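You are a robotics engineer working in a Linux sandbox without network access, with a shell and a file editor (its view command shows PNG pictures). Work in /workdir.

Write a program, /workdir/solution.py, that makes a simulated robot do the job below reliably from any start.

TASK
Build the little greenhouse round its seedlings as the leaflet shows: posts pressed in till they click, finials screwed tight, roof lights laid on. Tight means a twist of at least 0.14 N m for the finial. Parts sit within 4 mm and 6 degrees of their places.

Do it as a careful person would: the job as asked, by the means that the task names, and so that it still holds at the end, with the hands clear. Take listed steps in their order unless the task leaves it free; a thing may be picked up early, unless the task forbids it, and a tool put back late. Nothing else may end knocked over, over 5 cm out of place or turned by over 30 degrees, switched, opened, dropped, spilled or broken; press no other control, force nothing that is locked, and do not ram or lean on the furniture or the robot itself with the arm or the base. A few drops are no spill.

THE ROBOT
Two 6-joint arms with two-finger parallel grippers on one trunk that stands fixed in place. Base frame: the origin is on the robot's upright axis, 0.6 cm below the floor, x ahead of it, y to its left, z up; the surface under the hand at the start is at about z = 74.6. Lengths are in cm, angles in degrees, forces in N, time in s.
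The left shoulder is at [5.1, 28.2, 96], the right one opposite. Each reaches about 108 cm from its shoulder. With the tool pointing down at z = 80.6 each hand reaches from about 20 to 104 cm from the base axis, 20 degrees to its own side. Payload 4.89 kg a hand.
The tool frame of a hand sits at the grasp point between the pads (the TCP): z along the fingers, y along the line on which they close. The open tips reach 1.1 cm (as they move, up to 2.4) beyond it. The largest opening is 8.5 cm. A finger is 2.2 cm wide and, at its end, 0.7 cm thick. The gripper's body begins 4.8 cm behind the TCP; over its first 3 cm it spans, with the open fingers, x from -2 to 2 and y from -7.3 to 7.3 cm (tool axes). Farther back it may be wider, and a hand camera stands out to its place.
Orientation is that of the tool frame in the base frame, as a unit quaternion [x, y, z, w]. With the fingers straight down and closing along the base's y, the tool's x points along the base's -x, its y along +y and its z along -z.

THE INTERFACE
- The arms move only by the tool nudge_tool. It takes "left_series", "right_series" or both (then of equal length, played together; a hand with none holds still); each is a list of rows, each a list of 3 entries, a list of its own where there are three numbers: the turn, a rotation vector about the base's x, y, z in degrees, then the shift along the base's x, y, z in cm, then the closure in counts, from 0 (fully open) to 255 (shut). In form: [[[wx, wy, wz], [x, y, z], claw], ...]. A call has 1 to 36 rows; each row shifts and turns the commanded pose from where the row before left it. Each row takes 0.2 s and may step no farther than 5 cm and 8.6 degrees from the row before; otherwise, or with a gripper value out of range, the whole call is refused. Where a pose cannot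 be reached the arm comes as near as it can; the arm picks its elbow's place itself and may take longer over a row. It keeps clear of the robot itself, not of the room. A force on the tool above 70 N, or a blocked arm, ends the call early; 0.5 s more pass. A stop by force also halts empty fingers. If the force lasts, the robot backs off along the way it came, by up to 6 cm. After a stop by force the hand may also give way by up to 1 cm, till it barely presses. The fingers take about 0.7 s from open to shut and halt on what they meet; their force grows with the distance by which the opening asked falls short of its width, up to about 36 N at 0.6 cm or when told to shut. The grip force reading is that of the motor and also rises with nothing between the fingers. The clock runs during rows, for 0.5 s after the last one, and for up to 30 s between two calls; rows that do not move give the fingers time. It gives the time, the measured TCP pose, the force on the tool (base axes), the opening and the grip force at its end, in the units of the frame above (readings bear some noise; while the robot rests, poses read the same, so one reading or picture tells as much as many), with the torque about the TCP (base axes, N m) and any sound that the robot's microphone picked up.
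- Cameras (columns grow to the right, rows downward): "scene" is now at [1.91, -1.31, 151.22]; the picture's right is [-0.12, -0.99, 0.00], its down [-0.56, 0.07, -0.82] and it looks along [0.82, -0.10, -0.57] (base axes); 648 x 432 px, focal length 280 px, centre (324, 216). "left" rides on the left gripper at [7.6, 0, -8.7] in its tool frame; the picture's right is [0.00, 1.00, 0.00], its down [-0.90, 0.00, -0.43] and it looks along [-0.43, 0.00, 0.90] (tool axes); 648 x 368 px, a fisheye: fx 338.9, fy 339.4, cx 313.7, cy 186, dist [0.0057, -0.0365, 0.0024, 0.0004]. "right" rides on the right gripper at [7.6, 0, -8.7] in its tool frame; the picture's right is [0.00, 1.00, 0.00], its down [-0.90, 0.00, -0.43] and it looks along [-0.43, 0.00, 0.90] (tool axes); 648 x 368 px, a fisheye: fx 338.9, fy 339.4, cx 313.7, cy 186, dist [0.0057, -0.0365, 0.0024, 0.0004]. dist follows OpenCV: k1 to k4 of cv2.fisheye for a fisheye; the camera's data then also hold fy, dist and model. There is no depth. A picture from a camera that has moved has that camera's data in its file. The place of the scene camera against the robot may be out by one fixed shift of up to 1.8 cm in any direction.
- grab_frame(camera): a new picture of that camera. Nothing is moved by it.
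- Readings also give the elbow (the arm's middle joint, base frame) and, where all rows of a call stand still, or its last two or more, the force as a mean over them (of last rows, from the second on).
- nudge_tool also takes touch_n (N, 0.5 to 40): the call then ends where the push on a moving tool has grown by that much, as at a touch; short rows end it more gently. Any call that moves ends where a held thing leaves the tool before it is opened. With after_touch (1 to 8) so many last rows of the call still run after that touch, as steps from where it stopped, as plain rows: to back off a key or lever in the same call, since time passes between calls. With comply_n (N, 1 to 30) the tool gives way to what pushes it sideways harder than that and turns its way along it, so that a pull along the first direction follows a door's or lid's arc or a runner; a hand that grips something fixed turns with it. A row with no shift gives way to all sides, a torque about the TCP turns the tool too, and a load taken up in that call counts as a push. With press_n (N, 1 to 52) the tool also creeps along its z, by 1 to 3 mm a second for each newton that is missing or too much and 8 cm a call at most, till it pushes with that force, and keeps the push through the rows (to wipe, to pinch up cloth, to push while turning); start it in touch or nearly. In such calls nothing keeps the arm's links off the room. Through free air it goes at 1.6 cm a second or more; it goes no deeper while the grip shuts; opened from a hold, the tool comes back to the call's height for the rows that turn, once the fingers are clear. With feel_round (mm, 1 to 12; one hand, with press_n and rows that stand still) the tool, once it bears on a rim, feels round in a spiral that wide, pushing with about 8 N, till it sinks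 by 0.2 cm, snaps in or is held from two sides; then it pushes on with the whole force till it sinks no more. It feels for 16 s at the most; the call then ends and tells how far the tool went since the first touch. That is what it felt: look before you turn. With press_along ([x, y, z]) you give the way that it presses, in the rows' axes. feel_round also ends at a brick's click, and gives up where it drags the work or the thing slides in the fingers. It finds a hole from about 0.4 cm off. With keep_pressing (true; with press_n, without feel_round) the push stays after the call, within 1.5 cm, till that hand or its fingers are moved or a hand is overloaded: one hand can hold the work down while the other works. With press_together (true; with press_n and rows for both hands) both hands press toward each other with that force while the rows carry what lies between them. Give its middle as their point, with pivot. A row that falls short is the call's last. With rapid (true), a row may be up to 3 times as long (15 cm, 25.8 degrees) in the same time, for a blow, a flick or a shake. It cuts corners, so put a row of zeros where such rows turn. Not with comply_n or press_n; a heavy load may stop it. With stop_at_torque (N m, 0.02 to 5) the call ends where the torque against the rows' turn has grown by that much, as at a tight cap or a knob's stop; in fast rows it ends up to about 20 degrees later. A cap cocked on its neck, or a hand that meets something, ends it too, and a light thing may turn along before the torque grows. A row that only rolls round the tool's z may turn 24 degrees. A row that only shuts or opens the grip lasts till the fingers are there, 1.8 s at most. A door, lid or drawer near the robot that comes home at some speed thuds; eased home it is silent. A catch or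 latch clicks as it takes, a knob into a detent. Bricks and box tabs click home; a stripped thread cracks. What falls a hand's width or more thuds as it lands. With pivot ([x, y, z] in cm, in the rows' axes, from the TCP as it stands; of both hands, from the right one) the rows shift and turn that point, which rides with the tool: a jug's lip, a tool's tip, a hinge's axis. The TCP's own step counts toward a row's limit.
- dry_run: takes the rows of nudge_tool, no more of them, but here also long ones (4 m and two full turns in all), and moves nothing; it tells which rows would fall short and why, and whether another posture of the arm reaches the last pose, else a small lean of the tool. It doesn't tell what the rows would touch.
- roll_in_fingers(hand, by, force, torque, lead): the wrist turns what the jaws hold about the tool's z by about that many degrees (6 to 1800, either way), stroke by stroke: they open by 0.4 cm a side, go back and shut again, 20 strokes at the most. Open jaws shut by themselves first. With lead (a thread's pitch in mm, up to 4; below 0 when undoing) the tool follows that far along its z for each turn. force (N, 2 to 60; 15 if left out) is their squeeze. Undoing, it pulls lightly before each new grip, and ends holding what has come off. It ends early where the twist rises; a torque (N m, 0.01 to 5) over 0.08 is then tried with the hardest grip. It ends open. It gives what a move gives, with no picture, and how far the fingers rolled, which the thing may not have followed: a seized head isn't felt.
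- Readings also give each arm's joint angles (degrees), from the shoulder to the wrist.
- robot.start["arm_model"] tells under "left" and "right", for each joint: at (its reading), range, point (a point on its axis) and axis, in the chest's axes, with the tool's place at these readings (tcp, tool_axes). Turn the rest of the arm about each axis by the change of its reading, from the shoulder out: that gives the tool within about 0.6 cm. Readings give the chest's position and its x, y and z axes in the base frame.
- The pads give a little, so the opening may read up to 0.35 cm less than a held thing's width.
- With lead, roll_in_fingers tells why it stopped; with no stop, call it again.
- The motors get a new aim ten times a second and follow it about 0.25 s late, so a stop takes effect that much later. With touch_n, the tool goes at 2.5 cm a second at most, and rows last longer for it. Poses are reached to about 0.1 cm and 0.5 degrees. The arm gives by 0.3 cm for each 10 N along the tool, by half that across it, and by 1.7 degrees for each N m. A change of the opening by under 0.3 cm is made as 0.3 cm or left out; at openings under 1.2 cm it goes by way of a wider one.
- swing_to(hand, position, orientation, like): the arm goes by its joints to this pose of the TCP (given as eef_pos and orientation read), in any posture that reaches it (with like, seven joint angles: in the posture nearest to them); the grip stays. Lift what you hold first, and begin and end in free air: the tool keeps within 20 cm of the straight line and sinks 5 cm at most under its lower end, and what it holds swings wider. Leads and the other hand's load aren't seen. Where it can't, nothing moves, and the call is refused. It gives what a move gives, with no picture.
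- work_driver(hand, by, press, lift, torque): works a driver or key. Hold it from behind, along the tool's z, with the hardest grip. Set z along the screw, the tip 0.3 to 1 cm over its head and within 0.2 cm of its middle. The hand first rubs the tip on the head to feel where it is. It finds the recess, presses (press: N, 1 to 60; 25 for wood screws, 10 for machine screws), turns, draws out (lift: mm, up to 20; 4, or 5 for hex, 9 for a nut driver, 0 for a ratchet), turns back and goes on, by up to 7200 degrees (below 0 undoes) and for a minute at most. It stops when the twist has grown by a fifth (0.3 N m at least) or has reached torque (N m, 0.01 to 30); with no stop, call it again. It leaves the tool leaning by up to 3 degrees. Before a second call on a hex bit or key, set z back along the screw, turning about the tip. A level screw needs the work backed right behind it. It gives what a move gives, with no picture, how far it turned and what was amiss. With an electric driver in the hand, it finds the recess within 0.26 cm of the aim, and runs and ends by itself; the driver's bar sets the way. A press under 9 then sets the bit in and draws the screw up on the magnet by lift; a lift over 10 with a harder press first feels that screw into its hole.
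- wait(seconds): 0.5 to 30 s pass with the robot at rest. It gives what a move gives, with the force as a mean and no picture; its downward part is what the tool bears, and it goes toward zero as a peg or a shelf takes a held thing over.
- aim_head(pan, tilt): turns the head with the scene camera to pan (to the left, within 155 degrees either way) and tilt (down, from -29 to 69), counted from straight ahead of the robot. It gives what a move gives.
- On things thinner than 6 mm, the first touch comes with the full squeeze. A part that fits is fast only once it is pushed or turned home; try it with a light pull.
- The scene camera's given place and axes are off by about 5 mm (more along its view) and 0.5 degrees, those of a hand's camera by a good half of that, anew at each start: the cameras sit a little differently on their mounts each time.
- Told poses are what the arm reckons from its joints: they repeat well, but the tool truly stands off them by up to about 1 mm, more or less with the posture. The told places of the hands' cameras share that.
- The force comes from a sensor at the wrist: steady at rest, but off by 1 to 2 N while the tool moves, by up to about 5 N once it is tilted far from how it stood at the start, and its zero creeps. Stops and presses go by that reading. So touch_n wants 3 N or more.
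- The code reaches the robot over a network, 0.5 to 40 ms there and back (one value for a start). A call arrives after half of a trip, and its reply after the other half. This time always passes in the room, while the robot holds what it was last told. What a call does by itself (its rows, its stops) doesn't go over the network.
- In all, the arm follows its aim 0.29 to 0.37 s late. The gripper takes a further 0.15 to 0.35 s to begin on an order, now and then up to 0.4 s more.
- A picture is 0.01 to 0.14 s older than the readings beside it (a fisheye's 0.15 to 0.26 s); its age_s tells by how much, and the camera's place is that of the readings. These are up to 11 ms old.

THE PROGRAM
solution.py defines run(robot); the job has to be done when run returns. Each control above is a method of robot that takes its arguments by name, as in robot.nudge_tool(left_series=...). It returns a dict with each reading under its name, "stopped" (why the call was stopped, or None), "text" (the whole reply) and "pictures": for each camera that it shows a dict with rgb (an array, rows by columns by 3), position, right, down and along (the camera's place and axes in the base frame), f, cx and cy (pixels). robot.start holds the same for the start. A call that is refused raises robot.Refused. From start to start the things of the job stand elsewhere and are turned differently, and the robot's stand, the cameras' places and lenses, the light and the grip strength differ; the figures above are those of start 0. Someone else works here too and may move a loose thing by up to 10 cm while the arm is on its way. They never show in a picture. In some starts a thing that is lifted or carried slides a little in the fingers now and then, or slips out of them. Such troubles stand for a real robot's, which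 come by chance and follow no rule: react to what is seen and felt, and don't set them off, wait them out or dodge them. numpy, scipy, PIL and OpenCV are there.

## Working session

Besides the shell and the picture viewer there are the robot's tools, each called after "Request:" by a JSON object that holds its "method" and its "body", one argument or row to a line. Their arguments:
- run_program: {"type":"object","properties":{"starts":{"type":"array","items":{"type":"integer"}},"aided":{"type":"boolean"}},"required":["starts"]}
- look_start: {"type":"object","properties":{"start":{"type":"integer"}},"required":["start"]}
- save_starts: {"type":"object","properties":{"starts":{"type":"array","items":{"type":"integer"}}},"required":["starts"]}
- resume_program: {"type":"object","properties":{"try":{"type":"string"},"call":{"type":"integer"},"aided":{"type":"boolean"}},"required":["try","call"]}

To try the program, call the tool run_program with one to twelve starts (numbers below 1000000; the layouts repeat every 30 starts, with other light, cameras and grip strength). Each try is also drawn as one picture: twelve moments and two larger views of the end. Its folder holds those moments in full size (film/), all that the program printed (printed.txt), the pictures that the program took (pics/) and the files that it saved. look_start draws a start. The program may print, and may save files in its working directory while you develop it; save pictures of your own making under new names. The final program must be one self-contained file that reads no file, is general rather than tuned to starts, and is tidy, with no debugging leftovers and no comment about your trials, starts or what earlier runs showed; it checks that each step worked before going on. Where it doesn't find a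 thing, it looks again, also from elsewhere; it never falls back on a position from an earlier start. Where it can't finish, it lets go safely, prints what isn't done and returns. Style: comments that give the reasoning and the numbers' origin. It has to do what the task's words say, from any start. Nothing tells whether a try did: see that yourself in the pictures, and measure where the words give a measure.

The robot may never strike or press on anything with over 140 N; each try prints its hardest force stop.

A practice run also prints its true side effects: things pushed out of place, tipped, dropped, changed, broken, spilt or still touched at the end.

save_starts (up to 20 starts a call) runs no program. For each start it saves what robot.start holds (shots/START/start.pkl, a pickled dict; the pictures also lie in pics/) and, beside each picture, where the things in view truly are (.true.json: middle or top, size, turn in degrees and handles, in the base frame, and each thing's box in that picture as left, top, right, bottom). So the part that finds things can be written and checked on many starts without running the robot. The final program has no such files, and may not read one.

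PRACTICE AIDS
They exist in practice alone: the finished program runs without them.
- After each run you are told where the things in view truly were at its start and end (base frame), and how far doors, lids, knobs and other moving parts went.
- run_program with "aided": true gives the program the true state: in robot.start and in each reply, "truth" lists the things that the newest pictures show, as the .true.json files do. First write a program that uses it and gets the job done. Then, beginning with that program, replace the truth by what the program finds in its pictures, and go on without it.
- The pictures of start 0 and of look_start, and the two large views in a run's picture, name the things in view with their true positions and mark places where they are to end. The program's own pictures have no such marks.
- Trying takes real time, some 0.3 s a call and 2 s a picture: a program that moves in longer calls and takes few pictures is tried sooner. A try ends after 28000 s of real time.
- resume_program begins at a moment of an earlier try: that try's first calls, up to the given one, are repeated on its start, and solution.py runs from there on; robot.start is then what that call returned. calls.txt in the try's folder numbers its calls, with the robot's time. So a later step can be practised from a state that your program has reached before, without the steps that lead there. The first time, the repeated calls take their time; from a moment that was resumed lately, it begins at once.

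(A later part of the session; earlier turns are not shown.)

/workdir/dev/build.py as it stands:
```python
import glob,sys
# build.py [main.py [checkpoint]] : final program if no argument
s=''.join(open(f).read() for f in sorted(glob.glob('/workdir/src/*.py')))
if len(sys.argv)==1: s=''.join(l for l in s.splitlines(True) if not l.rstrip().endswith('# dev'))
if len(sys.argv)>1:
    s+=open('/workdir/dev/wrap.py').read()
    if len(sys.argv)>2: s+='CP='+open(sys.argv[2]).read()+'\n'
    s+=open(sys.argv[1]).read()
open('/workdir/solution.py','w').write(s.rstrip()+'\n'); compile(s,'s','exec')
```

Request:
{"method": "run_program", "body": {
  "starts": [311,439,399,600006,600001,332,333,334,335,337,338,340],
  "aided": true
}}

```text
start 311: the program ran to its end; ended at 1295 s after 601 calls; force stops 0; side effects: none; picture: runs/037_start311/film.png
truly, at the start (base frame, cm): greenhouse plinth middle [92.7, -2.6, 75.0], turned 93.0 degrees; potted seedling middle [68.9, -24.7, 76.9], turned -177.0 degrees; potted seedling middle [76.9, 3.7, 76.9], turned 40.0 degrees; potted seedling middle [66.5, -31.4, 76.9], turned 180.0 degrees; potted seedling middle [77.8, -36.6, 76.9], turned -41.0 degrees; potted seedling middle [72.8, -17.6, 76.9], turned -118.0 degrees; long pane middle [98.0, 26.8, 79.3], turned -96.0 degrees; short pane middle [89.0, 27.8, 79.3], turned -96.0 degrees; long pane middle [93.5, 27.3, 79.3], turned -96.0 degrees; short pane middle [84.5, 28.3, 79.3], turned -96.0 degrees; gable middle [65.3, 30.9, 77.0], turned -12.0 degrees; roof light middle [86.2, -30.1, 75.2], turned -91.0 degrees; gable middle [71.9, 31.6, 77.0], turned -3.0 degrees; roof light middle [102.5, -28.2, 75.2], turned -102.0 degrees; ridge beam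 middle [68.3, 9.2, 74.3], turned 102.0 degrees; corner post middle [77.5, 37.2, 80.4], turned -89.0 degrees
truly, at the end (base frame, cm): greenhouse plinth middle [77.6, 3.3, 75.0], turned 79.0 degrees; potted seedling middle [73.7, -2.2, 78.1], turned 167.0 degrees; potted seedling middle [76.0, 9.7, 78.1], turned 8.0 degrees; potted seedling middle [81.5, 8.6, 78.1], turned -162.0 degrees; potted seedling middle [77.5, 3.3, 78.1], turned -20.0 degrees; potted seedling middle [79.3, -3.2, 78.1], turned -176.0 degrees; long pane middle [71.3, 4.4, 81.1], turned -101.0 degrees; short pane middle [75.7, -6.4, 81.1], turned 169.0 degrees; long pane middle [83.7, 2.1, 81.1], turned -101.0 degrees; short pane middle [79.5, 12.9, 81.1], turned 169.0 degrees; gable middle [75.7, -6.3, 89.5], turned -101.0 degrees; roof light middle [72.7, 4.2, 89.6], turned -101.0 degrees; gable middle [79.4, 12.8, 89.5], turned -101.0 degrees; roof light middle [82.4, 2.2, 89.6], turned -101.0 degrees; ridge beam middle [77.5, 3.3, 91.4], turned -101.0 degrees; corner post middle [81.9, -7.6, 81.0], turned 169.0 degrees

start 439: the program ran to its end; ended at 1270 s after 562 calls; force stops 0; side effects: none; picture: runs/037_start439/film.png
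truly, at the start (base frame, cm): greenhouse plinth middle [86.5, -3.0, 75.6], turned 18.0 degrees; potted seedling middle [69.3, -23.5, 77.5], turned 98.0 degrees; potted seedling middle [77.9, -32.4, 77.5], turned -56.0 degrees; potted seedling middle [66.4, -31.1, 77.5], turned 44.0 degrees; potted seedling middle [88.4, -44.9, 77.5], turned -106.0 degrees; potted seedling middle [75.0, -41.4, 77.5], turned -98.0 degrees; long pane middle [98.0, 29.8, 80.0], turned -95.0 degrees; short pane middle [89.1, 30.6, 80.0], turned -95.0 degrees; long pane middle [93.6, 30.2, 80.0], turned -95.0 degrees; short pane middle [84.6, 31.0, 80.0], turned -95.0 degrees; gable middle [66.6, 19.7, 77.7], turned -8.0 degrees; roof light middle [88.0, -29.5, 75.8], turned -87.0 degrees; gable middle [71.2, 27.3, 77.7], turned 3.0 degrees; roof light middle [101.2, -28.7, 75.8], turned -73.0 degrees; ridge beam middle [67.1, -4.9, 74.9], turned -85.0 degrees; corner post middle [76.1, 37.2, 81.0], turned -90.0 degrees
truly, at the end (base frame, cm): greenhouse plinth middle [76.7, -0.5, 75.6], turned 78.0 degrees; potted seedling middle [80.7, 4.8, 78.7], turned 86.0 degrees; potted seedling middle [76.8, -0.5, 78.7], turned -38.0 degrees; potted seedling middle [75.2, 5.9, 78.7], turned 18.0 degrees; potted seedling middle [72.8, -5.8, 78.7], turned -88.0 degrees; potted seedling middle [78.2, -7.0, 78.7], turned -124.0 degrees; long pane middle [70.5, 0.9, 81.8], turned -102.0 degrees; short pane middle [74.8, -10.1, 81.8], turned -12.0 degrees; long pane middle [82.9, -1.7, 81.8], turned -102.0 degrees; short pane middle [78.8, 9.1, 81.8], turned -12.0 degrees; gable middle [74.7, -10.1, 90.1], turned -102.0 degrees; roof light middle [81.6, -1.4, 90.3], turned -102.0 degrees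; gable middle [78.7, 9.1, 90.1], turned 78.0 degrees; roof light middle [71.8, 0.6, 90.3], turned 78.0 degrees; ridge beam middle [76.6, -0.4, 92.1], turned -102.0 degrees; corner post middle [84.9, 7.8, 81.6], turned 168.0 degrees

start 399: the program ran to its end; ended at 1310 s after 601 calls; force stops 0; side effects: none; picture: runs/037_start399/film.png
truly, at the start (base frame, cm): greenhouse plinth middle [81.5, 1.9, 75.7], turned -85.0 degrees; potted seedling middle [69.5, -38.1, 77.6], turned -20.0 degrees; potted seedling middle [63.9, -11.8, 77.6], turned -10.0 degrees; potted seedling middle [83.1, -16.3, 77.6], turned 90.0 degrees; potted seedling middle [61.3, -24.6, 77.6], turned -12.0 degrees; potted seedling middle [60.6, -42.2, 77.6], turned 157.0 degrees; long pane middle [98.4, 28.9, 80.0], turned -86.0 degrees; short pane middle [89.5, 28.3, 80.0], turned -86.0 degrees; long pane middle [93.9, 28.6, 80.0], turned -86.0 degrees; short pane middle [85.0, 28.0, 80.0], turned -86.0 degrees; gable middle [72.0, 40.1, 77.7], turned -87.0 degrees; roof light middle [78.7, -34.6, 75.9], turned -99.0 degrees; gable middle [71.3, 26.5, 77.7], turned 0.0 degrees; roof light middle [97.9, -38.5, 75.9], turned -130.0 degrees; ridge beam middle [67.1, 3.6, 75.0], turned 77.0 degrees; corner post middle [77.6, 34.0, 81.1], turned -93.0 degrees
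truly, at the end (base frame, cm): greenhouse plinth middle [81.5, 1.9, 75.7], turned -85.0 degrees; potted seedling middle [78.3, 7.8, 78.8], turned -29.0 degrees; potted seedling middle [81.6, 1.9, 78.8], turned -5.0 degrees; potted seedling middle [83.9, 8.2, 78.8], turned 113.0 degrees; potted seedling middle [84.7, -3.8, 78.8], turned -165.0 degrees; potted seedling middle [79.3, -4.3, 78.8], turned -168.0 degrees; long pane middle [75.3, 1.4, 81.8], turned -85.0 degrees; short pane middle [80.8, 11.7, 81.8], turned 5.0 degrees; long pane middle [87.9, 2.5, 81.8], turned -85.0 degrees; short pane middle [82.4, -7.9, 81.8], turned 5.0 degrees; gable middle [82.3, -7.8, 90.2], turned -85.0 degrees; roof light middle [76.6, 1.5, 90.3], turned -86.0 degrees; gable middle [80.8, 11.7, 90.2], turned 94.0 degrees; roof light middle [86.5, 2.3, 90.3], turned -86.0 degrees; ridge beam middle [81.5, 1.9, 92.1], turned -85.0 degrees; corner post middle [87.0, 12.2, 81.7], turned -175.0 degrees

start 600006: the program ran to its end; ended at 1236 s after 553 calls; force stops 0; side effects: none; picture: runs/037_start600006/film.png
truly, at the start (base frame, cm): greenhouse plinth middle [81.5, -10.7, 75.1], turned 63.0 degrees; potted seedling middle [73.0, -29.9, 77.0], turned -97.0 degrees; potted seedling middle [75.0, -37.4, 77.0], turned -55.0 degrees; potted seedling middle [75.3, -48.3, 77.0], turned -10.0 degrees; potted seedling middle [75.4, -57.0, 77.0], turned -3.0 degrees; potted seedling middle [66.6, -36.9, 77.0], turned 90.0 degrees; long pane middle [96.2, 20.2, 79.4], turned -100.0 degrees; short pane middle [87.3, 21.7, 79.4], turned -100.0 degrees; long pane middle [91.7, 20.9, 79.4], turned -100.0 degrees; short pane middle [82.9, 22.4, 79.4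], turned -100.0 degrees; gable middle [64.3, 29.6, 77.2], turned 180.0 degrees; roof light middle [83.2, -38.4, 75.3], turned -90.0 degrees; gable middle [68.9, 21.4, 77.2], turned -6.0 degrees; roof light middle [92.1, -39.3, 75.3], turned -89.0 degrees; ridge beam middle [61.9, -7.1, 74.4], turned -96.0 degrees; corner post middle [75.5, 25.2, 80.5], turned -94.0 degrees
truly, at the end (base frame, cm): greenhouse plinth middle [71.9, -6.9, 75.1], turned 78.0 degrees; potted seedling middle [75.9, -1.6, 78.2], turned -79.0 degrees; potted seedling middle [68.0, -12.2, 78.2], turned -6.0 degrees; potted seedling middle [73.5, -13.3, 78.2], turned -32.0 degrees; potted seedling middle [70.2, -0.4, 78.2], turned 21.0 degrees; potted seedling middle [71.8, -6.9, 78.2], turned 123.0 degrees; long pane middle [65.7, -5.6, 81.2], turned -102.0 degrees; short pane middle [69.9, -16.5, 81.2], turned -12.0 degrees; long pane middle [78.1, -8.2, 81.2], turned -102.0 degrees; short pane middle [73.8, 2.7, 81.2], turned -12.0 degrees; gable middle [69.9, -16.5, 89.6], turned 79.0 degrees; roof light middle [76.7, -8.0, 89.7], turned -101.0 degrees; gable middle [73.8, 2.6, 89.6], turned 78.0 degrees; roof light middle [67.0, -5.9, 89.7], turned -101.0 degrees; ridge beam middle [71.9, -6.9, 91.5], turned -101.0 degrees; corner post middle [67.7, 4.0, 81.1], turned -101.0 degrees

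start 600001: the program ran to its end; ended at 1192 s after 544 calls; force stops 0; side effects: none; picture: runs/037_start600001/film.png
truly, at the start (base frame, cm): greenhouse plinth middle [81.3, 4.5, 74.7], turned 79.0 degrees; potted seedling middle [74.7, -31.5, 76.6], turned 81.0 degrees; potted seedling middle [107.3, -26.4, 76.6], turned 137.0 degrees; potted seedling middle [66.3, -29.9, 76.6], turned -126.0 degrees; potted seedling middle [69.4, -21.8, 76.6], turned -159.0 degrees; potted seedling middle [78.9, -40.1, 76.6], turned 88.0 degrees; long pane middle [97.6, 33.7, 79.0], turned -84.0 degrees; short pane middle [88.6, 32.7, 79.0], turned -84.0 degrees; long pane middle [93.1, 33.2, 79.0], turned -84.0 degrees; short pane middle [84.2, 32.2, 79.0], turned -84.0 degrees; gable middle [89.1, 46.1, 76.7], turned -82.0 degrees; roof light middle [85.8, -27.7, 74.9], turned -88.0 degrees; gable middle [61.9, 9.2, 76.7], turned 10.0 degrees; roof light middle [94.5, -24.2, 74.9], turned -90.0 degrees; ridge beam middle [66.9, 0.2, 74.0], turned -88.0 degrees; corner post middle [74.1, 36.9, 80.1], turned -90.0 degrees
truly, at the end (base frame, cm): greenhouse plinth middle [79.1, 6.3, 74.7], turned 93.0 degrees; potted seedling middle [76.8, 0.1, 77.8], turned 100.0 degrees; potted seedling middle [76.0, 12.1, 77.8], turned 125.0 degrees; potted seedling middle [82.3, 0.6, 77.8], turned -151.0 degrees; potted seedling middle [79.1, 6.4, 77.8], turned -139.0 degrees; potted seedling middle [81.6, 12.5, 77.8], turned 136.0 degrees; long pane middle [72.9, 5.9, 80.8], turned -87.0 degrees; short pane middle [79.7, -3.5, 80.8], turned 3.0 degrees; long pane middle [85.4, 6.7, 80.8], turned -87.0 degrees; short pane middle [78.5, 16.1, 80.8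], turned 3.0 degrees; gable middle [79.7, -3.4, 89.2], turned -86.0 degrees; roof light middle [74.1, 6.1, 89.3], turned -87.0 degrees; gable middle [78.6, 16.1, 89.2], turned 93.0 degrees; roof light middle [84.1, 6.6, 89.3], turned -87.0 degrees; ridge beam middle [79.1, 6.4, 91.1], turned -86.0 degrees; corner post middle [86.0, -3.1, 80.7], turned -177.0 degrees

start 332: the program ran to its end; ended at 1391 s after 619 calls; force stops 0; side effects: none; picture: runs/037_start332/film.png
truly, at the start (base frame, cm): greenhouse plinth middle [86.6, -6.2, 74.8], turned -1.0 degrees; potted seedling middle [63.8, -34.6, 76.7], turned -28.0 degrees; potted seedling middle [85.9, -22.4, 76.7], turned -89.0 degrees; potted seedling middle [72.0, -54.7, 76.7], turned 27.0 degrees; potted seedling middle [73.7, -33.2, 76.7], turned 96.0 degrees; potted seedling middle [66.4, -47.0, 76.7], turned 172.0 degrees; long pane middle [99.4, 16.8, 79.1], turned -105.0 degrees; short pane middle [90.8, 19.2, 79.1], turned -105.0 degrees; long pane middle [95.1, 18.0, 79.1], turned -105.0 degrees; short pane middle [86.4, 20.4, 79.1], turned -105.0 degrees; gable middle [68.1, 16.5, 76.9], turned -1.0 degrees; roof light middle [81.5, -37.7, 75.0], turned -94.0 degrees; gable middle [72.6, 21.1, 76.9], turned -6.0 degrees; roof light middle [99.9, -45.7, 75.0], turned -48.0 degrees; ridge beam middle [63.0, -6.5, 74.1], turned 90.0 degrees; corner post middle [79.3, 31.4, 80.2], turned -97.0 degrees
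truly, at the end (base frame, cm): greenhouse plinth middle [72.3, -4.6, 74.8], turned -1.0 degrees; potted seedling middle [78.2, -7.5, 77.9], turned -28.0 degrees; potted seedling middle [66.3, -1.8, 77.9], turned -150.0 degrees; potted seedling middle [78.4, -1.9, 77.9], turned 115.0 degrees; potted seedling middle [66.2, -7.3, 77.9], turned 112.0 degrees; potted seedling middle [72.3, -4.6, 77.9], turned -157.0 degrees; long pane middle [72.3, 1.6, 80.9], turned 179.0 degrees; short pane middle [62.5, -4.5, 80.9], turned -91.0 degrees; long pane middle [72.1, -11.0, 80.9], turned 179.0 degrees; short pane middle [82.1, -4.8, 80.9], turned 89.0 degrees; gable middle [62.5, -4.4, 89.3], turned -1.0 degrees; roof light middle [72.3, -9.6, 89.5], turned 179.0 degrees; gable middle [82.1, -4.8, 89.3], turned -1.0 degrees; roof light middle [72.5, 0.4, 89.5], turned -1.0 degrees; ridge beam middle [72.2, -4.6, 91.3], turned -1.0 degrees; corner post middle [82.2, 1.5, 80.8], turned 180.0 degrees

start 333: the program ran to its end; ended at 1219 s after 522 calls; force stops 0; side effects: none; picture: runs/037_start333/film.png
truly, at the start (base frame, cm): greenhouse plinth middle [77.7, -15.1, 75.2], turned -83.0 degrees; potted seedling middle [94.4, -25.8, 77.1], turned 56.0 degrees; potted seedling middle [59.4, -43.3, 77.1], turned 176.0 degrees; potted seedling middle [74.2, -42.1, 77.1], turned -11.0 degrees; potted seedling middle [69.8, -33.4, 77.1], turned -52.0 degrees; potted seedling middle [68.5, -55.9, 77.1], turned 167.0 degrees; long pane middle [94.3, 14.1, 79.6], turned -85.0 degrees; short pane middle [85.3, 13.2, 79.6], turned -85.0 degrees; long pane middle [89.8, 13.7, 79.6], turned -85.0 degrees; short pane middle [80.9, 12.8, 79.6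], turned -85.0 degrees; gable middle [60.8, 14.6, 77.3], turned 6.0 degrees; roof light middle [82.6, -41.5, 75.4], turned -91.0 degrees; gable middle [67.2, 16.2, 77.3], turned -1.0 degrees; roof light middle [95.0, -45.5, 75.4], turned 87.0 degrees; ridge beam middle [63.0, -20.8, 74.5], turned 92.0 degrees; corner post middle [73.1, 19.9, 80.6], turned -89.0 degrees
truly, at the end (base frame, cm): greenhouse plinth middle [68.1, -13.2, 75.2], turned -83.0 degrees; potted seedling middle [64.6, -7.6, 78.3], turned -146.0 degrees; potted seedling middle [68.1, -13.2, 78.3], turned -163.0 degrees; potted seedling middle [71.5, -18.8, 78.3], turned -19.0 degrees; potted seedling middle [66.0, -19.5, 78.3], turned -33.0 degrees; potted seedling middle [70.2, -6.8, 78.3], turned -126.0 degrees; long pane middle [61.9, -13.9, 81.4], turned -83.0 degrees; short pane middle [66.9, -3.5, 81.4], turned 7.0 degrees; long pane middle [74.3, -12.5, 81.4], turned -83.0 degrees; short pane middle [69.2, -23.0, 81.4], turned 7.0 degrees; gable middle [69.3, -22.9, 89.7], turned -84.0 degrees; roof light middle [63.1, -13.7, 89.9], turned -83.0 degrees; gable middle [66.9, -3.5, 89.7], turned -84.0 degrees; roof light middle [73.0, -12.6, 89.9], turned 97.0 degrees; ridge beam middle [68.0, -13.1, 91.7], turned 97.0 degrees; corner post middle [60.7, -4.2, 81.3], turned -83.0 degrees

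start 334: the program ran to its end; ended at 1315 s after 566 calls; force stops 0; side effects: none; picture: runs/037_start334/film.png
truly, at the start (base frame, cm): greenhouse plinth middle [86.2, -0.2, 76.0], turned -40.0 degrees; potted seedling middle [70.4, -45.4, 77.9], turned -116.0 degrees; potted seedling middle [76.0, -37.1, 77.9], turned 102.0 degrees; potted seedling middle [79.0, -22.8, 77.9], turned -102.0 degrees; potted seedling middle [67.5, -36.6, 77.9], turned -14.0 degrees; potted seedling middle [70.1, -22.0, 77.9], turned 114.0 degrees; long pane middle [97.1, 26.4, 80.3], turned -92.0 degrees; short pane middle [88.1, 26.7, 80.3], turned -92.0 degrees; long pane middle [92.6, 26.5, 80.3], turned -92.0 degrees; short pane middle [83.6, 26.9, 80.3], turned -92.0 degrees; gable middle [69.4, 42.6, 78.1], turned 86.0 degrees; roof light middle [88.3, -31.1, 76.2], turned -89.0 degrees; gable middle [65.8, 25.4, 78.1], turned -30.0 degrees; roof light middle [103.8, -27.2, 76.2], turned -90.0 degrees; ridge beam middle [68.1, -5.2, 75.3], turned -90.0 degrees; corner post middle [77.1, 32.8, 81.4], turned -87.0 degrees
truly, at the end (base frame, cm): greenhouse plinth middle [74.5, -0.9, 76.0], turned -69.0 degrees; potted seedling middle [74.5, -0.8, 79.1], turned -81.0 degrees; potted seedling middle [75.0, 5.8, 79.1], turned 153.0 degrees; potted seedling middle [79.3, -5.5, 79.1], turned -112.0 degrees; potted seedling middle [69.8, 3.8, 79.1], turned 8.0 degrees; potted seedling middle [74.0, -7.5, 79.1], turned 151.0 degrees; long pane middle [68.6, -3.1, 82.1], turned -69.0 degrees; short pane middle [71.0, 8.3, 82.1], turned 21.0 degrees; long pane middle [80.4, 1.4, 82.1], turned -69.0 degrees; short pane middle [78.0, -10.1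, 82.1], turned 21.0 degrees; gable middle [71.0, 8.3, 90.5], turned 110.0 degrees; roof light middle [79.1, 0.9, 90.6], turned -69.0 degrees; gable middle [78.0, -10.0, 90.5], turned -69.0 degrees; roof light middle [69.9, -2.7, 90.6], turned 111.0 degrees; ridge beam middle [74.5, -0.8, 92.4], turned -69.0 degrees; corner post middle [65.1, 6.1, 82.0], turned -69.0 degrees

start 335: the program ran to its end; ended at 1271 s after 578 calls; force stops 0; side effects: none; picture: runs/037_start335/film.png
truly, at the start (base frame, cm): greenhouse plinth middle [78.4, -4.2, 76.2], turned -85.0 degrees; potted seedling middle [101.0, -37.9, 78.1], turned -168.0 degrees; potted seedling middle [94.6, -50.1, 78.1], turned 172.0 degrees; potted seedling middle [74.4, -32.7, 78.1], turned 115.0 degrees; potted seedling middle [74.2, -50.2, 78.1], turned -32.0 degrees; potted seedling middle [66.0, -22.6, 78.1], turned -147.0 degrees; long pane middle [94.7, 24.0, 80.5], turned -89.0 degrees; short pane middle [85.7, 23.9, 80.5], turned -89.0 degrees; long pane middle [90.2, 23.9, 80.5], turned -89.0 degrees; short pane middle [81.2, 23.9, 80.5], turned -89.0 degrees; gable middle [58.2, 33.4, 78.3], turned 8.0 degrees; roof light middle [87.6, -35.2, 76.4], turned -86.0 degrees; gable middle [66.6, 17.5, 78.3], turned -170.0 degrees; roof light middle [98.5, -17.0, 76.4], turned 91.0 degrees; ridge beam middle [63.9, -6.3, 75.5], turned -84.0 degrees; corner post middle [71.8, 33.7, 81.6], turned -85.0 degrees
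truly, at the end (base frame, cm): greenhouse plinth middle [76.5, 1.6, 76.2], turned -85.0 degrees; potted seedling middle [73.2, 7.4, 79.3], turned -13.0 degrees; potted seedling middle [78.7, 7.8, 79.3], turned -137.0 degrees; potted seedling middle [74.2, -4.7, 79.3], turned 136.0 degrees; potted seedling middle [79.8, -4.1, 79.3], turned -41.0 degrees; potted seedling middle [76.5, 1.7, 79.3], turned -126.0 degrees; long pane middle [70.2, 1.1, 82.3], turned -85.0 degrees; short pane middle [75.6, 11.4, 82.3], turned 5.0 degrees; long pane middle [82.8, 2.3, 82.3], turned -85.0 degrees; short pane middle [77.4, -8.1, 82.3], turned 6.0 degrees; gable middle [75.5, 11.3, 90.7], turned 95.0 degrees; roof light middle [71.5, 1.2, 90.8], turned -85.0 degrees; gable middle [77.3, -8.2, 90.7], turned 95.0 degrees; roof light middle [81.4, 2.0, 90.8], turned 95.0 degrees; ridge beam middle [76.4, 1.7, 92.6], turned 96.0 degrees; corner post middle [69.3, 10.8, 82.2], turned -84.0 degrees

start 337: the program ran to its end; ended at 1278 s after 579 calls; force stops 0; side effects: none; picture: runs/037_start337/film.png
truly, at the start (base frame, cm): greenhouse plinth middle [82.7, -6.2, 74.6], turned -100.0 degrees; potted seedling middle [68.4, -21.9, 76.5], turned 5.0 degrees; potted seedling middle [58.8, -52.0, 76.5], turned 143.0 degrees; potted seedling middle [93.4, -27.8, 76.5], turned -24.0 degrees; potted seedling middle [65.9, -28.9, 76.5], turned -118.0 degrees; potted seedling middle [71.4, -43.9, 76.5], turned -39.0 degrees; long pane middle [100.4, 18.1, 78.9], turned -105.0 degrees; short pane middle [91.7, 20.4, 78.9], turned -105.0 degrees; long pane middle [96.0, 19.2, 78.9], turned -105.0 degrees; short pane middle [87.3, 21.5, 78.9], turned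 -105.0 degrees; gable middle [66.4, 32.8, 76.7], turned 176.0 degrees; roof light middle [80.6, -38.2, 74.8], turned -97.0 degrees; gable middle [68.9, 17.3, 76.7], turned -7.0 degrees; roof light middle [97.8, -44.0, 74.8], turned -54.0 degrees; ridge beam middle [66.9, -6.1, 73.9], turned -81.0 degrees; corner post middle [80.2, 31.5, 80.0], turned -96.0 degrees
truly, at the end (base frame, cm): greenhouse plinth middle [73.0, -4.2, 74.6], turned -100.0 degrees; potted seedling middle [69.2, -9.7, 77.7], turned -5.0 degrees; potted seedling middle [74.7, -10.7, 77.7], turned 133.0 degrees; potted seedling middle [71.3, 2.2, 77.7], turned -49.0 degrees; potted seedling middle [76.9, 1.2, 77.7], turned -102.0 degrees; potted seedling middle [73.0, -4.3, 77.7], turned -4.0 degrees; long pane middle [66.9, -3.1, 80.7], turned 80.0 degrees; short pane middle [71.3, -13.9, 80.7], turned 170.0 degrees; long pane middle [79.3, -5.3, 80.7], turned 80.0 degrees; short pane middle [74.7, 5.4, 80.7], turned 170.0 degrees; gable middle [74.8, 5.4, 89.1], turned 80.0 degrees; roof light middle [78.0, -5.1, 89.3], turned -100.0 degrees; gable middle [71.3, -13.9, 89.1], turned 80.0 degrees; roof light middle [68.2, -3.5, 89.3], turned 80.0 degrees; ridge beam middle [73.1, -4.3, 91.1], turned -100.0 degrees; corner post middle [77.5, -15.0, 80.6], turned 170.0 degrees

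start 338: the program ran to its end; ended at 1206 s after 556 calls; force stops 0; side effects: none; picture: runs/037_start338/film.png
truly, at the start (base frame, cm): greenhouse plinth middle [87.1, -5.8, 75.6], turned 79.0 degrees; potted seedling middle [75.3, -34.9, 77.5], turned -139.0 degrees; potted seedling middle [79.2, -25.5, 77.5], turned -68.0 degrees; potted seedling middle [77.1, -48.7, 77.5], turned 27.0 degrees; potted seedling middle [70.6, -18.0, 77.5], turned -61.0 degrees; potted seedling middle [68.1, -38.6, 77.5], turned 88.0 degrees; long pane middle [98.5, 33.0, 79.9], turned -73.0 degrees; short pane middle [89.9, 30.4, 79.9], turned -73.0 degrees; long pane middle [94.2, 31.7, 79.9], turned -73.0 degrees; short pane middle [85.6, 29.1, 79.9], turned -73.0 degrees; gable middle [62.0, 27.9, 77.6], turned -178.0 degrees; roof light middle [89.6, -34.8, 75.8], turned -94.0 degrees; gable middle [70.7, 19.0, 77.6], turned 7.0 degrees; roof light middle [111.1, -33.5, 75.8], turned -121.0 degrees; ridge beam middle [66.2, 6.0, 74.9], turned -79.0 degrees; corner post middle [74.6, 35.2, 81.0], turned -85.0 degrees
truly, at the end (base frame, cm): greenhouse plinth middle [81.6, 4.2, 75.6], turned 94.0 degrees; potted seedling middle [84.0, 10.3, 78.7], turned -105.0 degrees; potted seedling middle [79.3, -2.0, 78.7], turned -51.0 degrees; potted seedling middle [84.9, -1.6, 78.7], turned 15.0 degrees; potted seedling middle [81.7, 4.2, 78.7], turned -42.0 degrees; potted seedling middle [78.4, 10.0, 78.7], turned 91.0 degrees; long pane middle [75.3, 3.7, 81.7], turned -86.0 degrees; short pane middle [80.9, 13.9, 81.7], turned 4.0 degrees; long pane middle [88.0, 4.7, 81.7], turned -86.0 degrees; short pane middle [82.3, -5.6, 81.7],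 turned 4.0 degrees; gable middle [81.0, 13.9, 90.0], turned -86.0 degrees; roof light middle [86.6, 4.6, 90.2], turned -86.0 degrees; gable middle [82.2, -5.5, 90.0], turned -86.0 degrees; roof light middle [76.6, 4.0, 90.2], turned -86.0 degrees; ridge beam middle [81.7, 4.2, 92.0], turned 94.0 degrees; corner post middle [74.7, 13.6, 81.6], turned -86.0 degrees

start 340: the program ran to its end; ended at 1310 s after 586 calls; force stops 0; side effects: none; picture: runs/037_start340/film.png
truly, at the start (base frame, cm): greenhouse plinth middle [80.3, -13.9, 74.9], turned -98.0 degrees; potted seedling middle [63.8, -34.6, 76.8], turned -177.0 degrees; potted seedling middle [95.1, -13.0, 76.8], turned -81.0 degrees; potted seedling middle [73.0, -60.9, 76.8], turned 58.0 degrees; potted seedling middle [72.3, -39.9, 76.8], turned 107.0 degrees; potted seedling middle [67.6, -51.3, 76.8], turned 117.0 degrees; long pane middle [99.0, 6.9, 79.2], turned -98.0 degrees; short pane middle [90.1, 8.2, 79.2], turned -98.0 degrees; long pane middle [94.5, 7.6, 79.2], turned -98.0 degrees; short pane middle [85.6, 8.8, 79.2], turned -98.0 degrees; gable middle [64.4, 6.3, 77.0], turned 22.0 degrees; roof light middle [82.0, -45.0, 75.1], turned -93.0 degrees; gable middle [72.8, 12.2, 77.0], turned -2.0 degrees; roof light middle [94.4, -47.9, 75.1], turned -98.0 degrees; ridge beam middle [62.8, -18.5, 74.2], turned -100.0 degrees; corner post middle [78.6, 23.4, 80.3], turned -91.0 degrees
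truly, at the end (base frame, cm): greenhouse plinth middle [71.1, -12.6, 74.9], turned -98.0 degrees; potted seedling middle [67.5, -18.2, 78.0], turned -169.0 degrees; potted seedling middle [69.3, -6.2, 78.0], turned 45.0 degrees; potted seedling middle [71.1, -12.7, 78.0], turned 96.0 degrees; potted seedling middle [73.1, -19.0, 78.0], turned 85.0 degrees; potted seedling middle [74.7, -7.0, 78.0], turned 154.0 degrees; long pane middle [64.9, -11.7, 81.0], turned -98.0 degrees; short pane middle [72.5, -2.9, 81.0], turned -8.0 degrees; long pane middle [77.4, -13.5, 81.0], turned -98.0 degrees; short pane middle [69.7, -22.3, 81.0], turned -8.0 degrees; gable middle [72.5, -2.9, 89.4], turned 82.0 degrees; roof light middle [66.2, -11.9, 89.6], turned -98.0 degrees; gable middle [69.8, -22.3, 89.4], turned -98.0 degrees; roof light middle [76.1, -13.3, 89.6], turned -98.0 degrees; ridge beam middle [71.1, -12.6, 91.4], turned -97.0 degrees; corner post middle [66.3, -2.0, 80.9], turned -98.0 degrees
```

```bash
cd /workdir && python dev/sum.py 037
```

```text
311 161:pot has slipped out | 2172T | 2143T | 600:BUILT
332 30:arm meets something on its way to beam | 64:finial has slipped out | 191:relook pot | 420:short pane has slipped out | 2160T | 2160T | 618:BUILT
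333 2142T | 2176T | 521:BUILT
334 2153T | 2157T | 565:BUILT
335 30:gable has slipped out | 75:pot is not where it was | 2136T | 2163T | 577:BUILT
337 2125T | 2115T | 578:BUILT
338 435:feel_round beam 0.78 | 2137T | 2167T | 555:BUILT
340 94:relook pot | 436:feel_round gable 0.78 | 2158T | 2160T | 585:BUILT
399 54:pot has slipped out | 158:pot is not where it was | 2135T | 2159T | 600:BUILT
439 161:finial is not where it was | 2164T | 2144T | 561:BUILT
600001 102:relook pot | 2136T | 2156T | 543:BUILT
600006 77:pot is not where it was | 422:feel_round gable 0.63 | 2124T | 2151T | 552:BUILT
pot        gauge 0.00..0.00..0.00 final -0.10..-0.00..0.15 []
post       gauge -0.52..-0.08..0.10 final -0.02..0.13..0.15 [('-0.52', '399', 235), ('-0.41', '600001', 169)]
long pane  gauge -0.18..-0.05..0.10 final -0.10..0.02..0.23 []
short pane gauge -0.10..0.01..0.14 final -0.09..0.00..0.10 []
gable      gauge -0.07..0.11..0.44 final -0.31..-0.01..0.12 [('0.44', '399', 452)]
beam       gauge -0.04..-0.01..0.17 final -0.01..0.09..0.14 []
finial     gauge -0.23..-0.18..-0.11 final 0.56..0.68..0.72 []
roof light gauge 0.00..0.00..0.00 final -0.10..-0.01..0.08 []
```

```bash
cd /workdir && python dev/build.py && wc solution.py && sed -n 1,400p solution.py
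```

```text
 1834 12463 95775 solution.py
"""Builds the little greenhouse round its seedlings, in the leaflet's order: pots, posts, long panes,
short panes, gables, ridge beam, finials, roof lights.

The hand cameras first map the table: things are found by their colour, and measured by fitting the
outlines of solid models to the pictures. The plinth is slid to where the arms reach all its places.
Then each part is looked at again, taken, measured against the house in one picture, and lowered by
touch. A post has to be heard to click and a finial felt to get tight; every other part is looked at
in its place. After a step that fails, the part is put back or found again and the step is repeated.

Lengths are in cm, angles in degrees; poses are 4x4 matrices.
"""
import contextlib
import copy
import itertools

import cv2
import numpy as np
from numpy.linalg import inv, norm
from scipy import ndimage
from scipy.spatial import ConvexHull
from scipy.spatial.transform import Rotation


# ---------------------------------------------------------------- geometry

def pose(shift=(0, 0, 0), turn=(0, 0, 0)):
    """The pose with this origin and this rotation vector."""
    T = np.eye(4)
    T[:3, :3] = Rotation.from_rotvec(np.radians(turn)).as_matrix()
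    T[:3, 3] = shift
    return T


def upright(x=0, y=0, z=0, yaw=0):
    return pose((x, y, z), (0, 0, yaw))


def apply(T, points):
    return np.asarray(points) @ T[:3, :3].T + T[:3, 3]


def turn_of(T):
    return np.degrees(Rotation.from_matrix(T[:3, :3]).as_rotvec())


def yaw_of(T):
    return np.degrees(np.arctan2(T[1, 0], T[0, 0]))


def unit(v):
    return v / (norm(v, axis=-1, keepdims=True) + 1e-12)


def dot(a, b):
    return (a * b).sum(-1)


def ramp(value, zero, one):
    return np.clip((value - zero) / (one - zero), 0, 1)


def box(paint, *spans):
    """A span is a pair of limits or half a width."""
    return paint, list(itertools.product(*[s if np.ndim(s) else (-s, s) for s in spans]))


def lathe(paint, profile, x=0, y=0, sides=16):
    """An upright round solid from (radius, height) pairs."""
    angles = (np.arange(sides) + 0.5) * 2 * np.pi / sides
    grow = 2 / (1 + np.cos(np.pi / sides))      # the polygon straddles the circle
    return paint, [(x + grow * r * np.cos(a), y + grow * r * np.sin(a), z)
                   for r, z in profile for a in angles]


def slab(paint, outline, half):
    """An outline in x and z, drawn out along y."""
    return paint, [(x, y, z) for x, z in outline for y in (-half, half)]


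class Shape:
    """A union of painted convex solids, with sample points along their edges."""

    def __init__(self, *solids, spacing=0.3):
        planes, edges, self.starts = [], [], []
        self.paints = np.array([PAINTS.index(paint) for paint, _ in solids])
        self.corners = np.vstack([points for _, points in solids]).astype(float)
        self.middle = (self.corners.min(0) + self.corners.max(0)) / 2
        self.radius = norm(self.corners - self.middle, axis=1).max()
        for paint, (_, points) in zip(self.paints, solids):
            hull = ConvexHull(points)
            self.starts.append(len(planes))
            planes += list(np.unique(hull.equations.round(6), axis=0))
            for i, j in ((i, j) for i, near in enumerate(hull.neighbors) for j in near if i < j):
                one, other = hull.equations[[i, j], :3]
                if one @ other < 0.9999:
                    a, b = hull.points[np.intersect1d(hull.simplices[i], hull.simplices[j])]
                    count = round(np.interp(norm(b - a) / spacing, (1, 12, 72), (1, 12, 32)))
                    edges += [[*(a + (b - a) * (k + 1) / (count + 1)), *unit(b - a), *one, *other, paint]
                              for k in range(count)]
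        self.planes = np.array(planes, np.float32)
        self.edges = np.array(edges)
        # A thinned-out set of edge points and corners, for keeping clear of other things.
        points = np.vstack([self.corners, self.edges[:, :3]])
        self.rim = points[np.unique(np.floor(points / 1.1), axis=0, return_index=True)[1]]

    def cast(self, origin, rays):
        """The distance to the first hit of each ray (inf for a miss), and the paint there."""
        slope = rays.astype(np.float32) @ self.planes[:, :3].T + np.float32(1e-12)
        depth = -(self.planes @ [*origin, 1]).astype(np.float32) / slope
        enter = np.maximum.reduceat(np.where(slope < 0, depth, -np.inf), self.starts, axis=1)
        leave = np.minimum.reduceat(np.where(slope > 0, depth, np.inf), self.starts, axis=1)
        enter[(enter > leave) | (enter < 0)] = np.inf
        return enter.min(1), self.paints[enter.argmin(1)]

    def distance(self, points, down):
        """Roughly how far points lie outside; all that is below a solid counts as inside it."""
        # A pane counts as thick as a post, or it would pass between the points that stand for the hand.
        padding = max(0, 0.9 - self.corners[:, 1].max()) * abs(self.planes[:, 1])
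        heights = points.astype(np.float32) @ self.planes[:, :3].T + self.planes[:, 3] - padding
        heights[:, self.planes[:, :3] @ down > 0.8] = -np.inf
        return np.maximum.reduceat(heights, self.starts, axis=1).min(1)


# ---------------------------------------------------------------- the kit
# All sizes and colours are measured from the hand cameras' pictures. A part's origin is the
# middle of the face it stands on, x its length, y its thickness.

# A colour is (log brightness, log red/green, log green/blue): shade changes only the first.
COLOURS = {
    'table': (4.73, 0.27, 0.35), 'wood': (5.0, 0.24, 0.34), 'red': (4.46, 0.37, 0.2), 'dark': (3.5, 0.3, 0.19),
    'green': (4.4, -0.26, 0.23), 'white': (5.39, 0.03, 0.03), 'glass': (4.8, 0.06, 0.12), 'clay': (4.4, 0.51, 0.32),
    'soil': (3.87, 0.18, 0.15), 'brass': (5.0, 0.05, 0.65), 'steel': (5.0, 0.05, 0.08), 'black': (4.0, 0.05, 0.04),
    'hole': (3.3, -0.05, 0.1), 'skirting': (3.8, 0.4, 0.38), 'leaf': (4.6, -0.35, 0.7), 'paper': (5.0, 0.06, 0.1),
    'other': (0, 0, 0)}
PAINTS = list(COLOURS)
BOTH = (-1, 1)
SOCKETS = [(9.8 * i, 6.3 * j) for i in BOTH for j in BOTH]              # for the posts
SEATS = [(0, 0)] + [(6 * i, 2.8 * j) for i in BOTH for j in BOTH]       # for the pots
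SLOTS = (-6.75, -2.25, 2.25, 6.75)                                      # in the pane rack
DECK = 2.4                  # top of the plinth
EAVES = DECK + 10           # top of the posts
RIDGE = EAVES + 4.7         # top of the gables


def pane_shape(half):
    return Shape(box('glass', half - 0.005, 0.2, (0, 9.8)), box('white', half, 0.205, (9.79, 9.805)),
                 *[box('white', (i * (half - 0.01), i * half), 0.205, (0, 9.8)) for i in BOTH], spacing=0.15)


SHAPES = {
    'plinth': Shape(box('skirting', 11.8, 8.3, (0, 0.6)), box('skirting', 11.4, 7.9, (0, DECK - 0.005)),
                    box('red', 11.4, 7.9, (DECK - 0.005, DECK)),
                    *[box('dark', (x - 0.62, x + 0.62), (y - 0.62, y + 0.62), (DECK, DECK + 0.005))
                      for x, y in SOCKETS],
                    *[lathe('dark', [(1.8, DECK), (1.8, DECK + 0.005)], x, y) for x, y in SEATS]),
    'pot': Shape(lathe('clay', [(1.5, 0), (2.0, 3.1)]), lathe('clay', [(2.12, 3.1), (2.12, 4)], sides=24),
                 lathe('soil', [(1.83, 4), (1.83, 4.005)], sides=24),
                 lathe('leaf', [(0.3, 4.6), (1.6, 5.3), (1.2, 6.1)], sides=8)),
    'post': Shape(box('green', 0.5, 0.5, (0, 10)), box('wood', 0.6, 0.6, (-1.2, 0)),
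                  *[box('green', (0.27 * i, 0.9 * i), (0.27 * j, 0.9 * j), (0, 10)) for i in BOTH for j in BOTH],
                  lathe('wood', [(0.3, 10), (0.3, 10.8)], sides=10)),
    'long pane': pane_shape(9.25),
    'short pane': pane_shape(5.75),
    'gable': Shape(slab('green', [(i * x, z) for i in BOTH for x, z in ((7.5, 0), (7.5, 1.05), (1.2, 4.7))], 0.9),
                   *[slab('green', [(i * x, z) for x, z in
                                    ((7.4, 0), (7.5, 1.05), (7.85, 1.7), (8.6, 1.3), (8.6, 0))], 0.9) for i in BOTH],
                   lathe('steel', [(0.3, 4.7), (0.3, 6.6)], sides=10)),
    'beam': Shape(box('green', 11.2, 1.2, (0, 1)),
                  *[lathe('hole', [(0.38, 1), (0.38, 1.005)], 9.8 * i, sides=10) for i in BOTH]),
    'finial': Shape(lathe('brass', [(0.85, 0), (0.85, 0.3)]), lathe('brass', [(1.08, 0.3), (1.08, 1.3)], sides=40),
                    lathe('hole', [(0.3, -0.005), (0.3, 0)]), lathe('brass', [(0.6, 1.3), (0.35, 1.65)], sides=8),
                    lathe('brass', [(0.35, 1.65), (0.52, 2.05), (0.07, 2.8)], sides=8)),
    'roof light': Shape(box('white', 10.7, 3.5, (0.6, 1.2)), box('white', 8.5, 2, (0, 0.6)),
                        *[box('glass', (0.82 * i, 8.12 * i), 2.6, (1.2, 1.205)) for i in BOTH],
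                        lathe('wood', [(0.72, 1.2), (0.72, 2.8)], sides=12)),
    'post rack': Shape(box('table', 10, 2.2, (0, 1.7))),
    'pane rack': Shape(box('table', 6.5, 9, (0, 0.6)),
                       *[box('table', 6, (y - 1.1, y + 1.1), (0, 2.4)) for y in SLOTS]),
    # From the middle of its foot; only the lowest strip is looked for.
    'leaflet': Shape(slab('paper', [(0, 0), (1.6, 0), (1.6, 4)], 20.5),
                     slab('other', [(1.6, 0), (1.6, 4), (11, 30), (22, 0)], 21)),
    # Another kit lies on and beyond this mat, with brass parts of its own.
    'mat': Shape(box('green', 17.2, 13.6, (0, 0.3)), box('other', 15.5, 12, (0, 4))),
    # From the front right corner; a wall stands at that end.
    'table': Shape(box('table', (0, 68), (0, 180), (-3, 0)), box('other', (-40, 90), (-20, -2), (-50, 150)),
                   box('other', (0, 68), (130, 180), (0, 6))),
}
RACKS = {'post rack': [('post', upright(x, 0, 1.7)) for x in (-7.5, -2.5, 2.5, 7.5)],
         'pane rack': [('short pane' if y < 0 else 'long pane', upright(0, y, 0.6)) for y in SLOTS]}
RACKED = ('post', 'long pane', 'short pane')


def tip_reach(width):
    """How far the finger tips stand beyond the TCP: they swing on links 5.7 cm long."""
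    return np.sqrt(5.715 ** 2 - (width / 2 - 0.49) ** 2) - 3.255


def fingers_shape(width):
    """The pads exactly, for they show how the camera sits, and the links behind them roughly."""
    y, z, solids = width / 2, tip_reach(width), []
    for i in BOTH:
        solids += [box('black', 0.97, (i * (y - 0.02), i * (y + 0.79)), (z - 3.6, z - 0.07)),
                   box('other', 0.7, (i * (y + 0.7), i * (y + 1.5)), (z - 4, z - 0.6)),
                   ('other', [(x, i * b, c) for x in (-1.9, 1.9) for b, c in
                              ((y + 0.6, z - 3.7), (y + 3, z - 3.9), (6.5, -7), (0.6, -7))])]
    return Shape(*solids, spacing=0.2)


class Thing:
    """Something in the room. With a parent (a rack, the plinth, a hand) it moves along with that."""

    def __init__(self, kind, T=None, parent=None, shape=None):
        self.kind, self.parent = kind, parent
        self.local = np.eye(4) if T is None else T
        self.shape = shape or SHAPES[kind]
        self.tried = []     # the arms and grasps that have been used on it

    @property
    def T(self):
        return self.parent.T @ self.local if self.parent else self.local

    @T.setter
    def T(self, T):
        self.local = inv(self.parent.T) @ T if self.parent else T

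    @property
    def middle(self):
        return apply(self.T, self.shape.middle)

    @property
    def toppled(self):
        return self.T[2, 2] < 0.7

    def attach(self, parent):
        T = self.T
        self.parent = parent
        self.T = T


def cast(things, origin, rays):
    """The distance and paint of the first thing on each ray."""
    depth, paint = np.full(len(rays), np.inf), np.full(len(rays), PAINTS.index('other'))
    for thing in things:
        T, shape, toward = thing.T, thing.shape, thing.middle - origin
        near = np.flatnonzero(toward @ toward - (rays @ toward) ** 2 < shape.radius ** 2)
        if len(near):
            hit, hit_paint = shape.cast(apply(inv(T), origin), rays[near] @ T[:3, :3])
            first = hit < depth[near]
            depth[near[first]], paint[near[first]] = hit[first], hit_paint[first]
    return depth, paint


def gaps(things, points, most=3.0):
    """How far each point is from the things, and from the space beneath them."""
    result = np.full(len(points), most)
    for thing in things:
        T, shape = thing.T, thing.shape
        near = np.flatnonzero(norm((points - thing.middle)[:, :2], axis=1) < shape.radius + most)
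        if len(near):
            result[near] = np.minimum(result[near], shape.distance(apply(inv(T), points[near]), -T[2, :3]))
    return result


def family(thing, things):
    return [thing] + [t for t in things if t.parent is thing]


# ---------------------------------------------------------------- measuring by outlines

TRUST = np.array([0.25, 1, 1], np.float32)      # hue counts for more than brightness
MIX = np.array([[1 / 3, 1, 0], [1 / 3, -1, 1], [1 / 3, 0, -1]], np.float32) * TRUST
BLACK = 12      # added to each channel, so that the grain of dark pixels has no hue
SHADES = np.array(list(COLOURS.values())) * TRUST
# The glossy skirting serves only as a background; solids of later paints are too rough even for that.
VAGUE = PAINTS.index('skirting')


class View:
    """A picture from a hand's fisheye camera."""

    def __init__(self, picture, hand):
        self.hand, self.rgb = hand, np.ascontiguousarray(picture['rgb'])
        axes = np.column_stack([picture['right'], picture['down'], picture['along']])
        self.told = pose(picture['position'], turn_of(axes))
        self.focal = np.array([picture['f'], picture['fy']])
        self.centre = np.array([picture['cx'], picture['cy']])
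        self.lens = [*picture['dist'][::-1], 1]
        self.fingers = Thing('fingers', hand.T, shape=fingers_shape(hand.width))
        self.image = np.log(cv2.GaussianBlur(self.rgb.astype(np.float32), (0, 0), 0.7) + BLACK) @ MIX
        if hand.tint is None:       # the faces of the black pads, still open and empty, tell it roughly
            pads = [(x, i * hand.width / 2, z) for i in BOTH for x in (-0.3, 0.2, 0.7) for z in np.linspace(-2, 0.3, 9)]
            hand.tint = (np.median(self.colours(apply(hand.T, pads)), axis=0) - COLOURS['black']) * (0, 1, 1)
        self.image -= hand.tint
        # The table top serves as the grey card for the exposure and the rest of the colour cast.
        for _ in range(2):
            tint = (self.image[::4, ::4] - SHADES[0]).reshape(-1, 3)
            tint = tint[(abs(tint) < (0.25, 0.09, 0.09)).all(1)]
            if len(tint) > 500:
                self.image -= np.median(tint, axis=0)

    @property
    def T(self):
        return self.told @ self.hand.mount

    def project(self, points):
        local = apply(inv(self.T), points)
        radius = np.hypot(local[..., 0], local[..., 1]) + 1e-9
        angle = np.minimum(np.arctan2(radius, local[..., 2]), 1.4)
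        scale = angle * np.polyval(self.lens, angle ** 2) / radius
        return local[..., :2] * scale[..., None] * self.focal + self.centre

    def rays(self, pixels):
        offsets = (pixels - self.centre) / self.focal
        radius = norm(offsets, axis=-1, keepdims=True)
        angle = radius / np.polyval(self.lens, (radius / np.polyval(self.lens, radius ** 2)) ** 2)
        return np.concatenate([unit(offsets) * np.sin(angle), np.cos(angle)], -1) @ self.T[:3, :3].T

    def colours(self, points):
        pixels = self.project(points)[None].astype(np.float32)
        return cv2.remap(self.image, pixels, None, cv2.INTER_LINEAR, borderMode=cv2.BORDER_REPLICATE)[0] / TRUST

    def shows(self, pixels, border=4):
        """The lens leaves the picture's corners black beyond about 330 px from its centre."""
        size = np.array(self.rgb.shape[1::-1])
        return ((pixels > border) & (pixels < size - 1 - border)).all(-1) & (norm(pixels - self.centre, axis=-1) < 320)


class Outline:
    """The visible outline of a thing in a view, and how the picture's colour changes across it."""

    STEP = 0.5      # px between the samples across an edge

    def __init__(self, view, thing, things, reach):
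        self.view, self.thing, self.reach = view, thing, reach
        T, edges = thing.T, thing.shape.edges
        sight = edges[:, :3] - apply(inv(T), view.T[:3, 3])
        normals = edges[:, 6:12].reshape(-1, 2, 3)
        facing = -dot(unit(sight)[:, None], normals)
        low, high, sharp = facing.min(1), facing.max(1), dot(normals[:, 0], normals[:, 1]) < 0.7
        away = normals[np.arange(len(edges)), facing.argmin(1)]
        # An outer face seen at a glancing angle mirrors the table, so there the outline is the edge before it.
        outer = (away @ thing.shape.corners.T).max(1) < dot(away, edges[:, :3]) + 0.45
        glancing = outer & sharp & (low >= 0) & (low < 0.25) & (high > 0.5)
        keep = (glancing | (low < 0) & (high > 0.12 * sharp)) & view.shows(view.project(apply(T, edges[:, :3])))
        edges, sight, glancing = edges[keep], sight[keep], glancing[keep]
        out = unit(np.cross(sight, edges[:, 3:6]))
        out *= np.sign(dot(out, away[keep]))[:, None]
        # One ray grazes the edge, to see if it is hidden; two pass 1.7 px to either side of it.
        rays = np.vstack([unit(unit(sight) + k * out) for k in (1e-4, -0.005, 0.005)]) @ T[:3, :3].T
        depth, paint = (a.reshape(3, -1) for a in cast([view.fingers, *things], view.T[:3, 3], rays))
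        paint[2, glancing & (paint[2] == paint[1])] = 0
        step = SHADES[paint[1]] - SHADES[paint[2]]
        keep = ((depth[0] > norm(sight, axis=1) - np.where(paint[0] == 0, 0.6, 0.1)) & (paint[1] == edges[:, 12])
                & (norm(step, axis=1) > 0.12) & (paint[1] < VAGUE) & (paint[2] <= VAGUE))
        self.points, self.paints, step = edges[keep, :3], paint[1:, keep].T, step[keep]
        self.pixels = view.project(apply(T, self.points))
        along = unit(view.project(apply(T, self.points + 0.01 * edges[keep, 3:6])) - self.pixels)
        across = view.project(apply(T, self.points + 0.01 * out[keep])) - self.pixels
        self.across = unit(across - along * dot(across, along)[:, None])
        self.steps = np.arange(-reach, reach + 0.1, self.STEP)
        self.contrast = np.zeros((len(self.points), len(self.steps)))
        if len(self.points):
            wider = np.arange(-reach - 1, reach + 1.1, self.STEP)
            line = self.pixels[:, None] + self.across[:, None] * wider[:, None]
            colour = sum(cv2.remap(view.image, (line + k * along[:, None]).astype(np.float32), None,
                                   cv2.INTER_LINEAR, borderMode=cv2.BORDER_REPLICATE) for k in (-1, 0, 1)) / 3
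            inside = dot(colour, (step / dot(step, step)[:, None])[:, None])
            self.contrast = inside[:, :-4] - inside[:, 4:]      # share of the expected step, over 2 px
        # Every crest of the contrast is a place where the edge may be.
        before, at, after = self.contrast[:, :-2], self.contrast[:, 1:-1], self.contrast[:, 2:]
        crest = (at > before) & (at >= after)
        vertex = (before - after) / np.minimum(before - 2 * at + after, -1e-9) / 2      # of a parabola through them
        self.places = self.steps[1:-1] + crest * self.STEP * vertex
        self.strength = crest * ramp(at, 0.08, 0.4)

    def offsets(self):
        """How far the modelled outline has moved outward since the picture was sampled, in px."""
        return dot(self.view.project(apply(self.thing.T, self.points)) - self.pixels, self.across)


def align(pairs, things, place, spread):
    """Fits the parameters of place(x), which are expected within `spread` of 0, so that the outlines of
    the (view, thing) pairs fall on edges. Returns the share of the outlines that then does."""
    # A last parameter lets the outlines swell by about half a pixel, as blur makes bright things do.
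    spread = np.array(spread, float)
    x, random = np.zeros(len(spread) + 1), np.random.default_rng(0)
    prior = np.eye(len(x))
    for reach, tolerances in ((20, (2.5, 1.5, 1)), (4, (1, 0.8, 0.8))):
        place(x[:-1] * spread)
        outlines = [Outline(view, thing, things, reach) for view, thing in pairs]
        places = np.vstack([o.places for o in outlines])
        strength = np.vstack([o.strength for o in outlines])
        if len(places) < 8:
            place(0 * spread)
            return 0
        slopes = np.full((len(places), len(x)), 0.5)
        for k in np.arange(len(spread)):
            place((x + 0.01 * prior[k])[:-1] * spread)
            slopes[:, k] = np.concatenate([o.offsets() for o in outlines]) / 0.01
        # The few points on a short edge may tell as much as the many on a long one.
```

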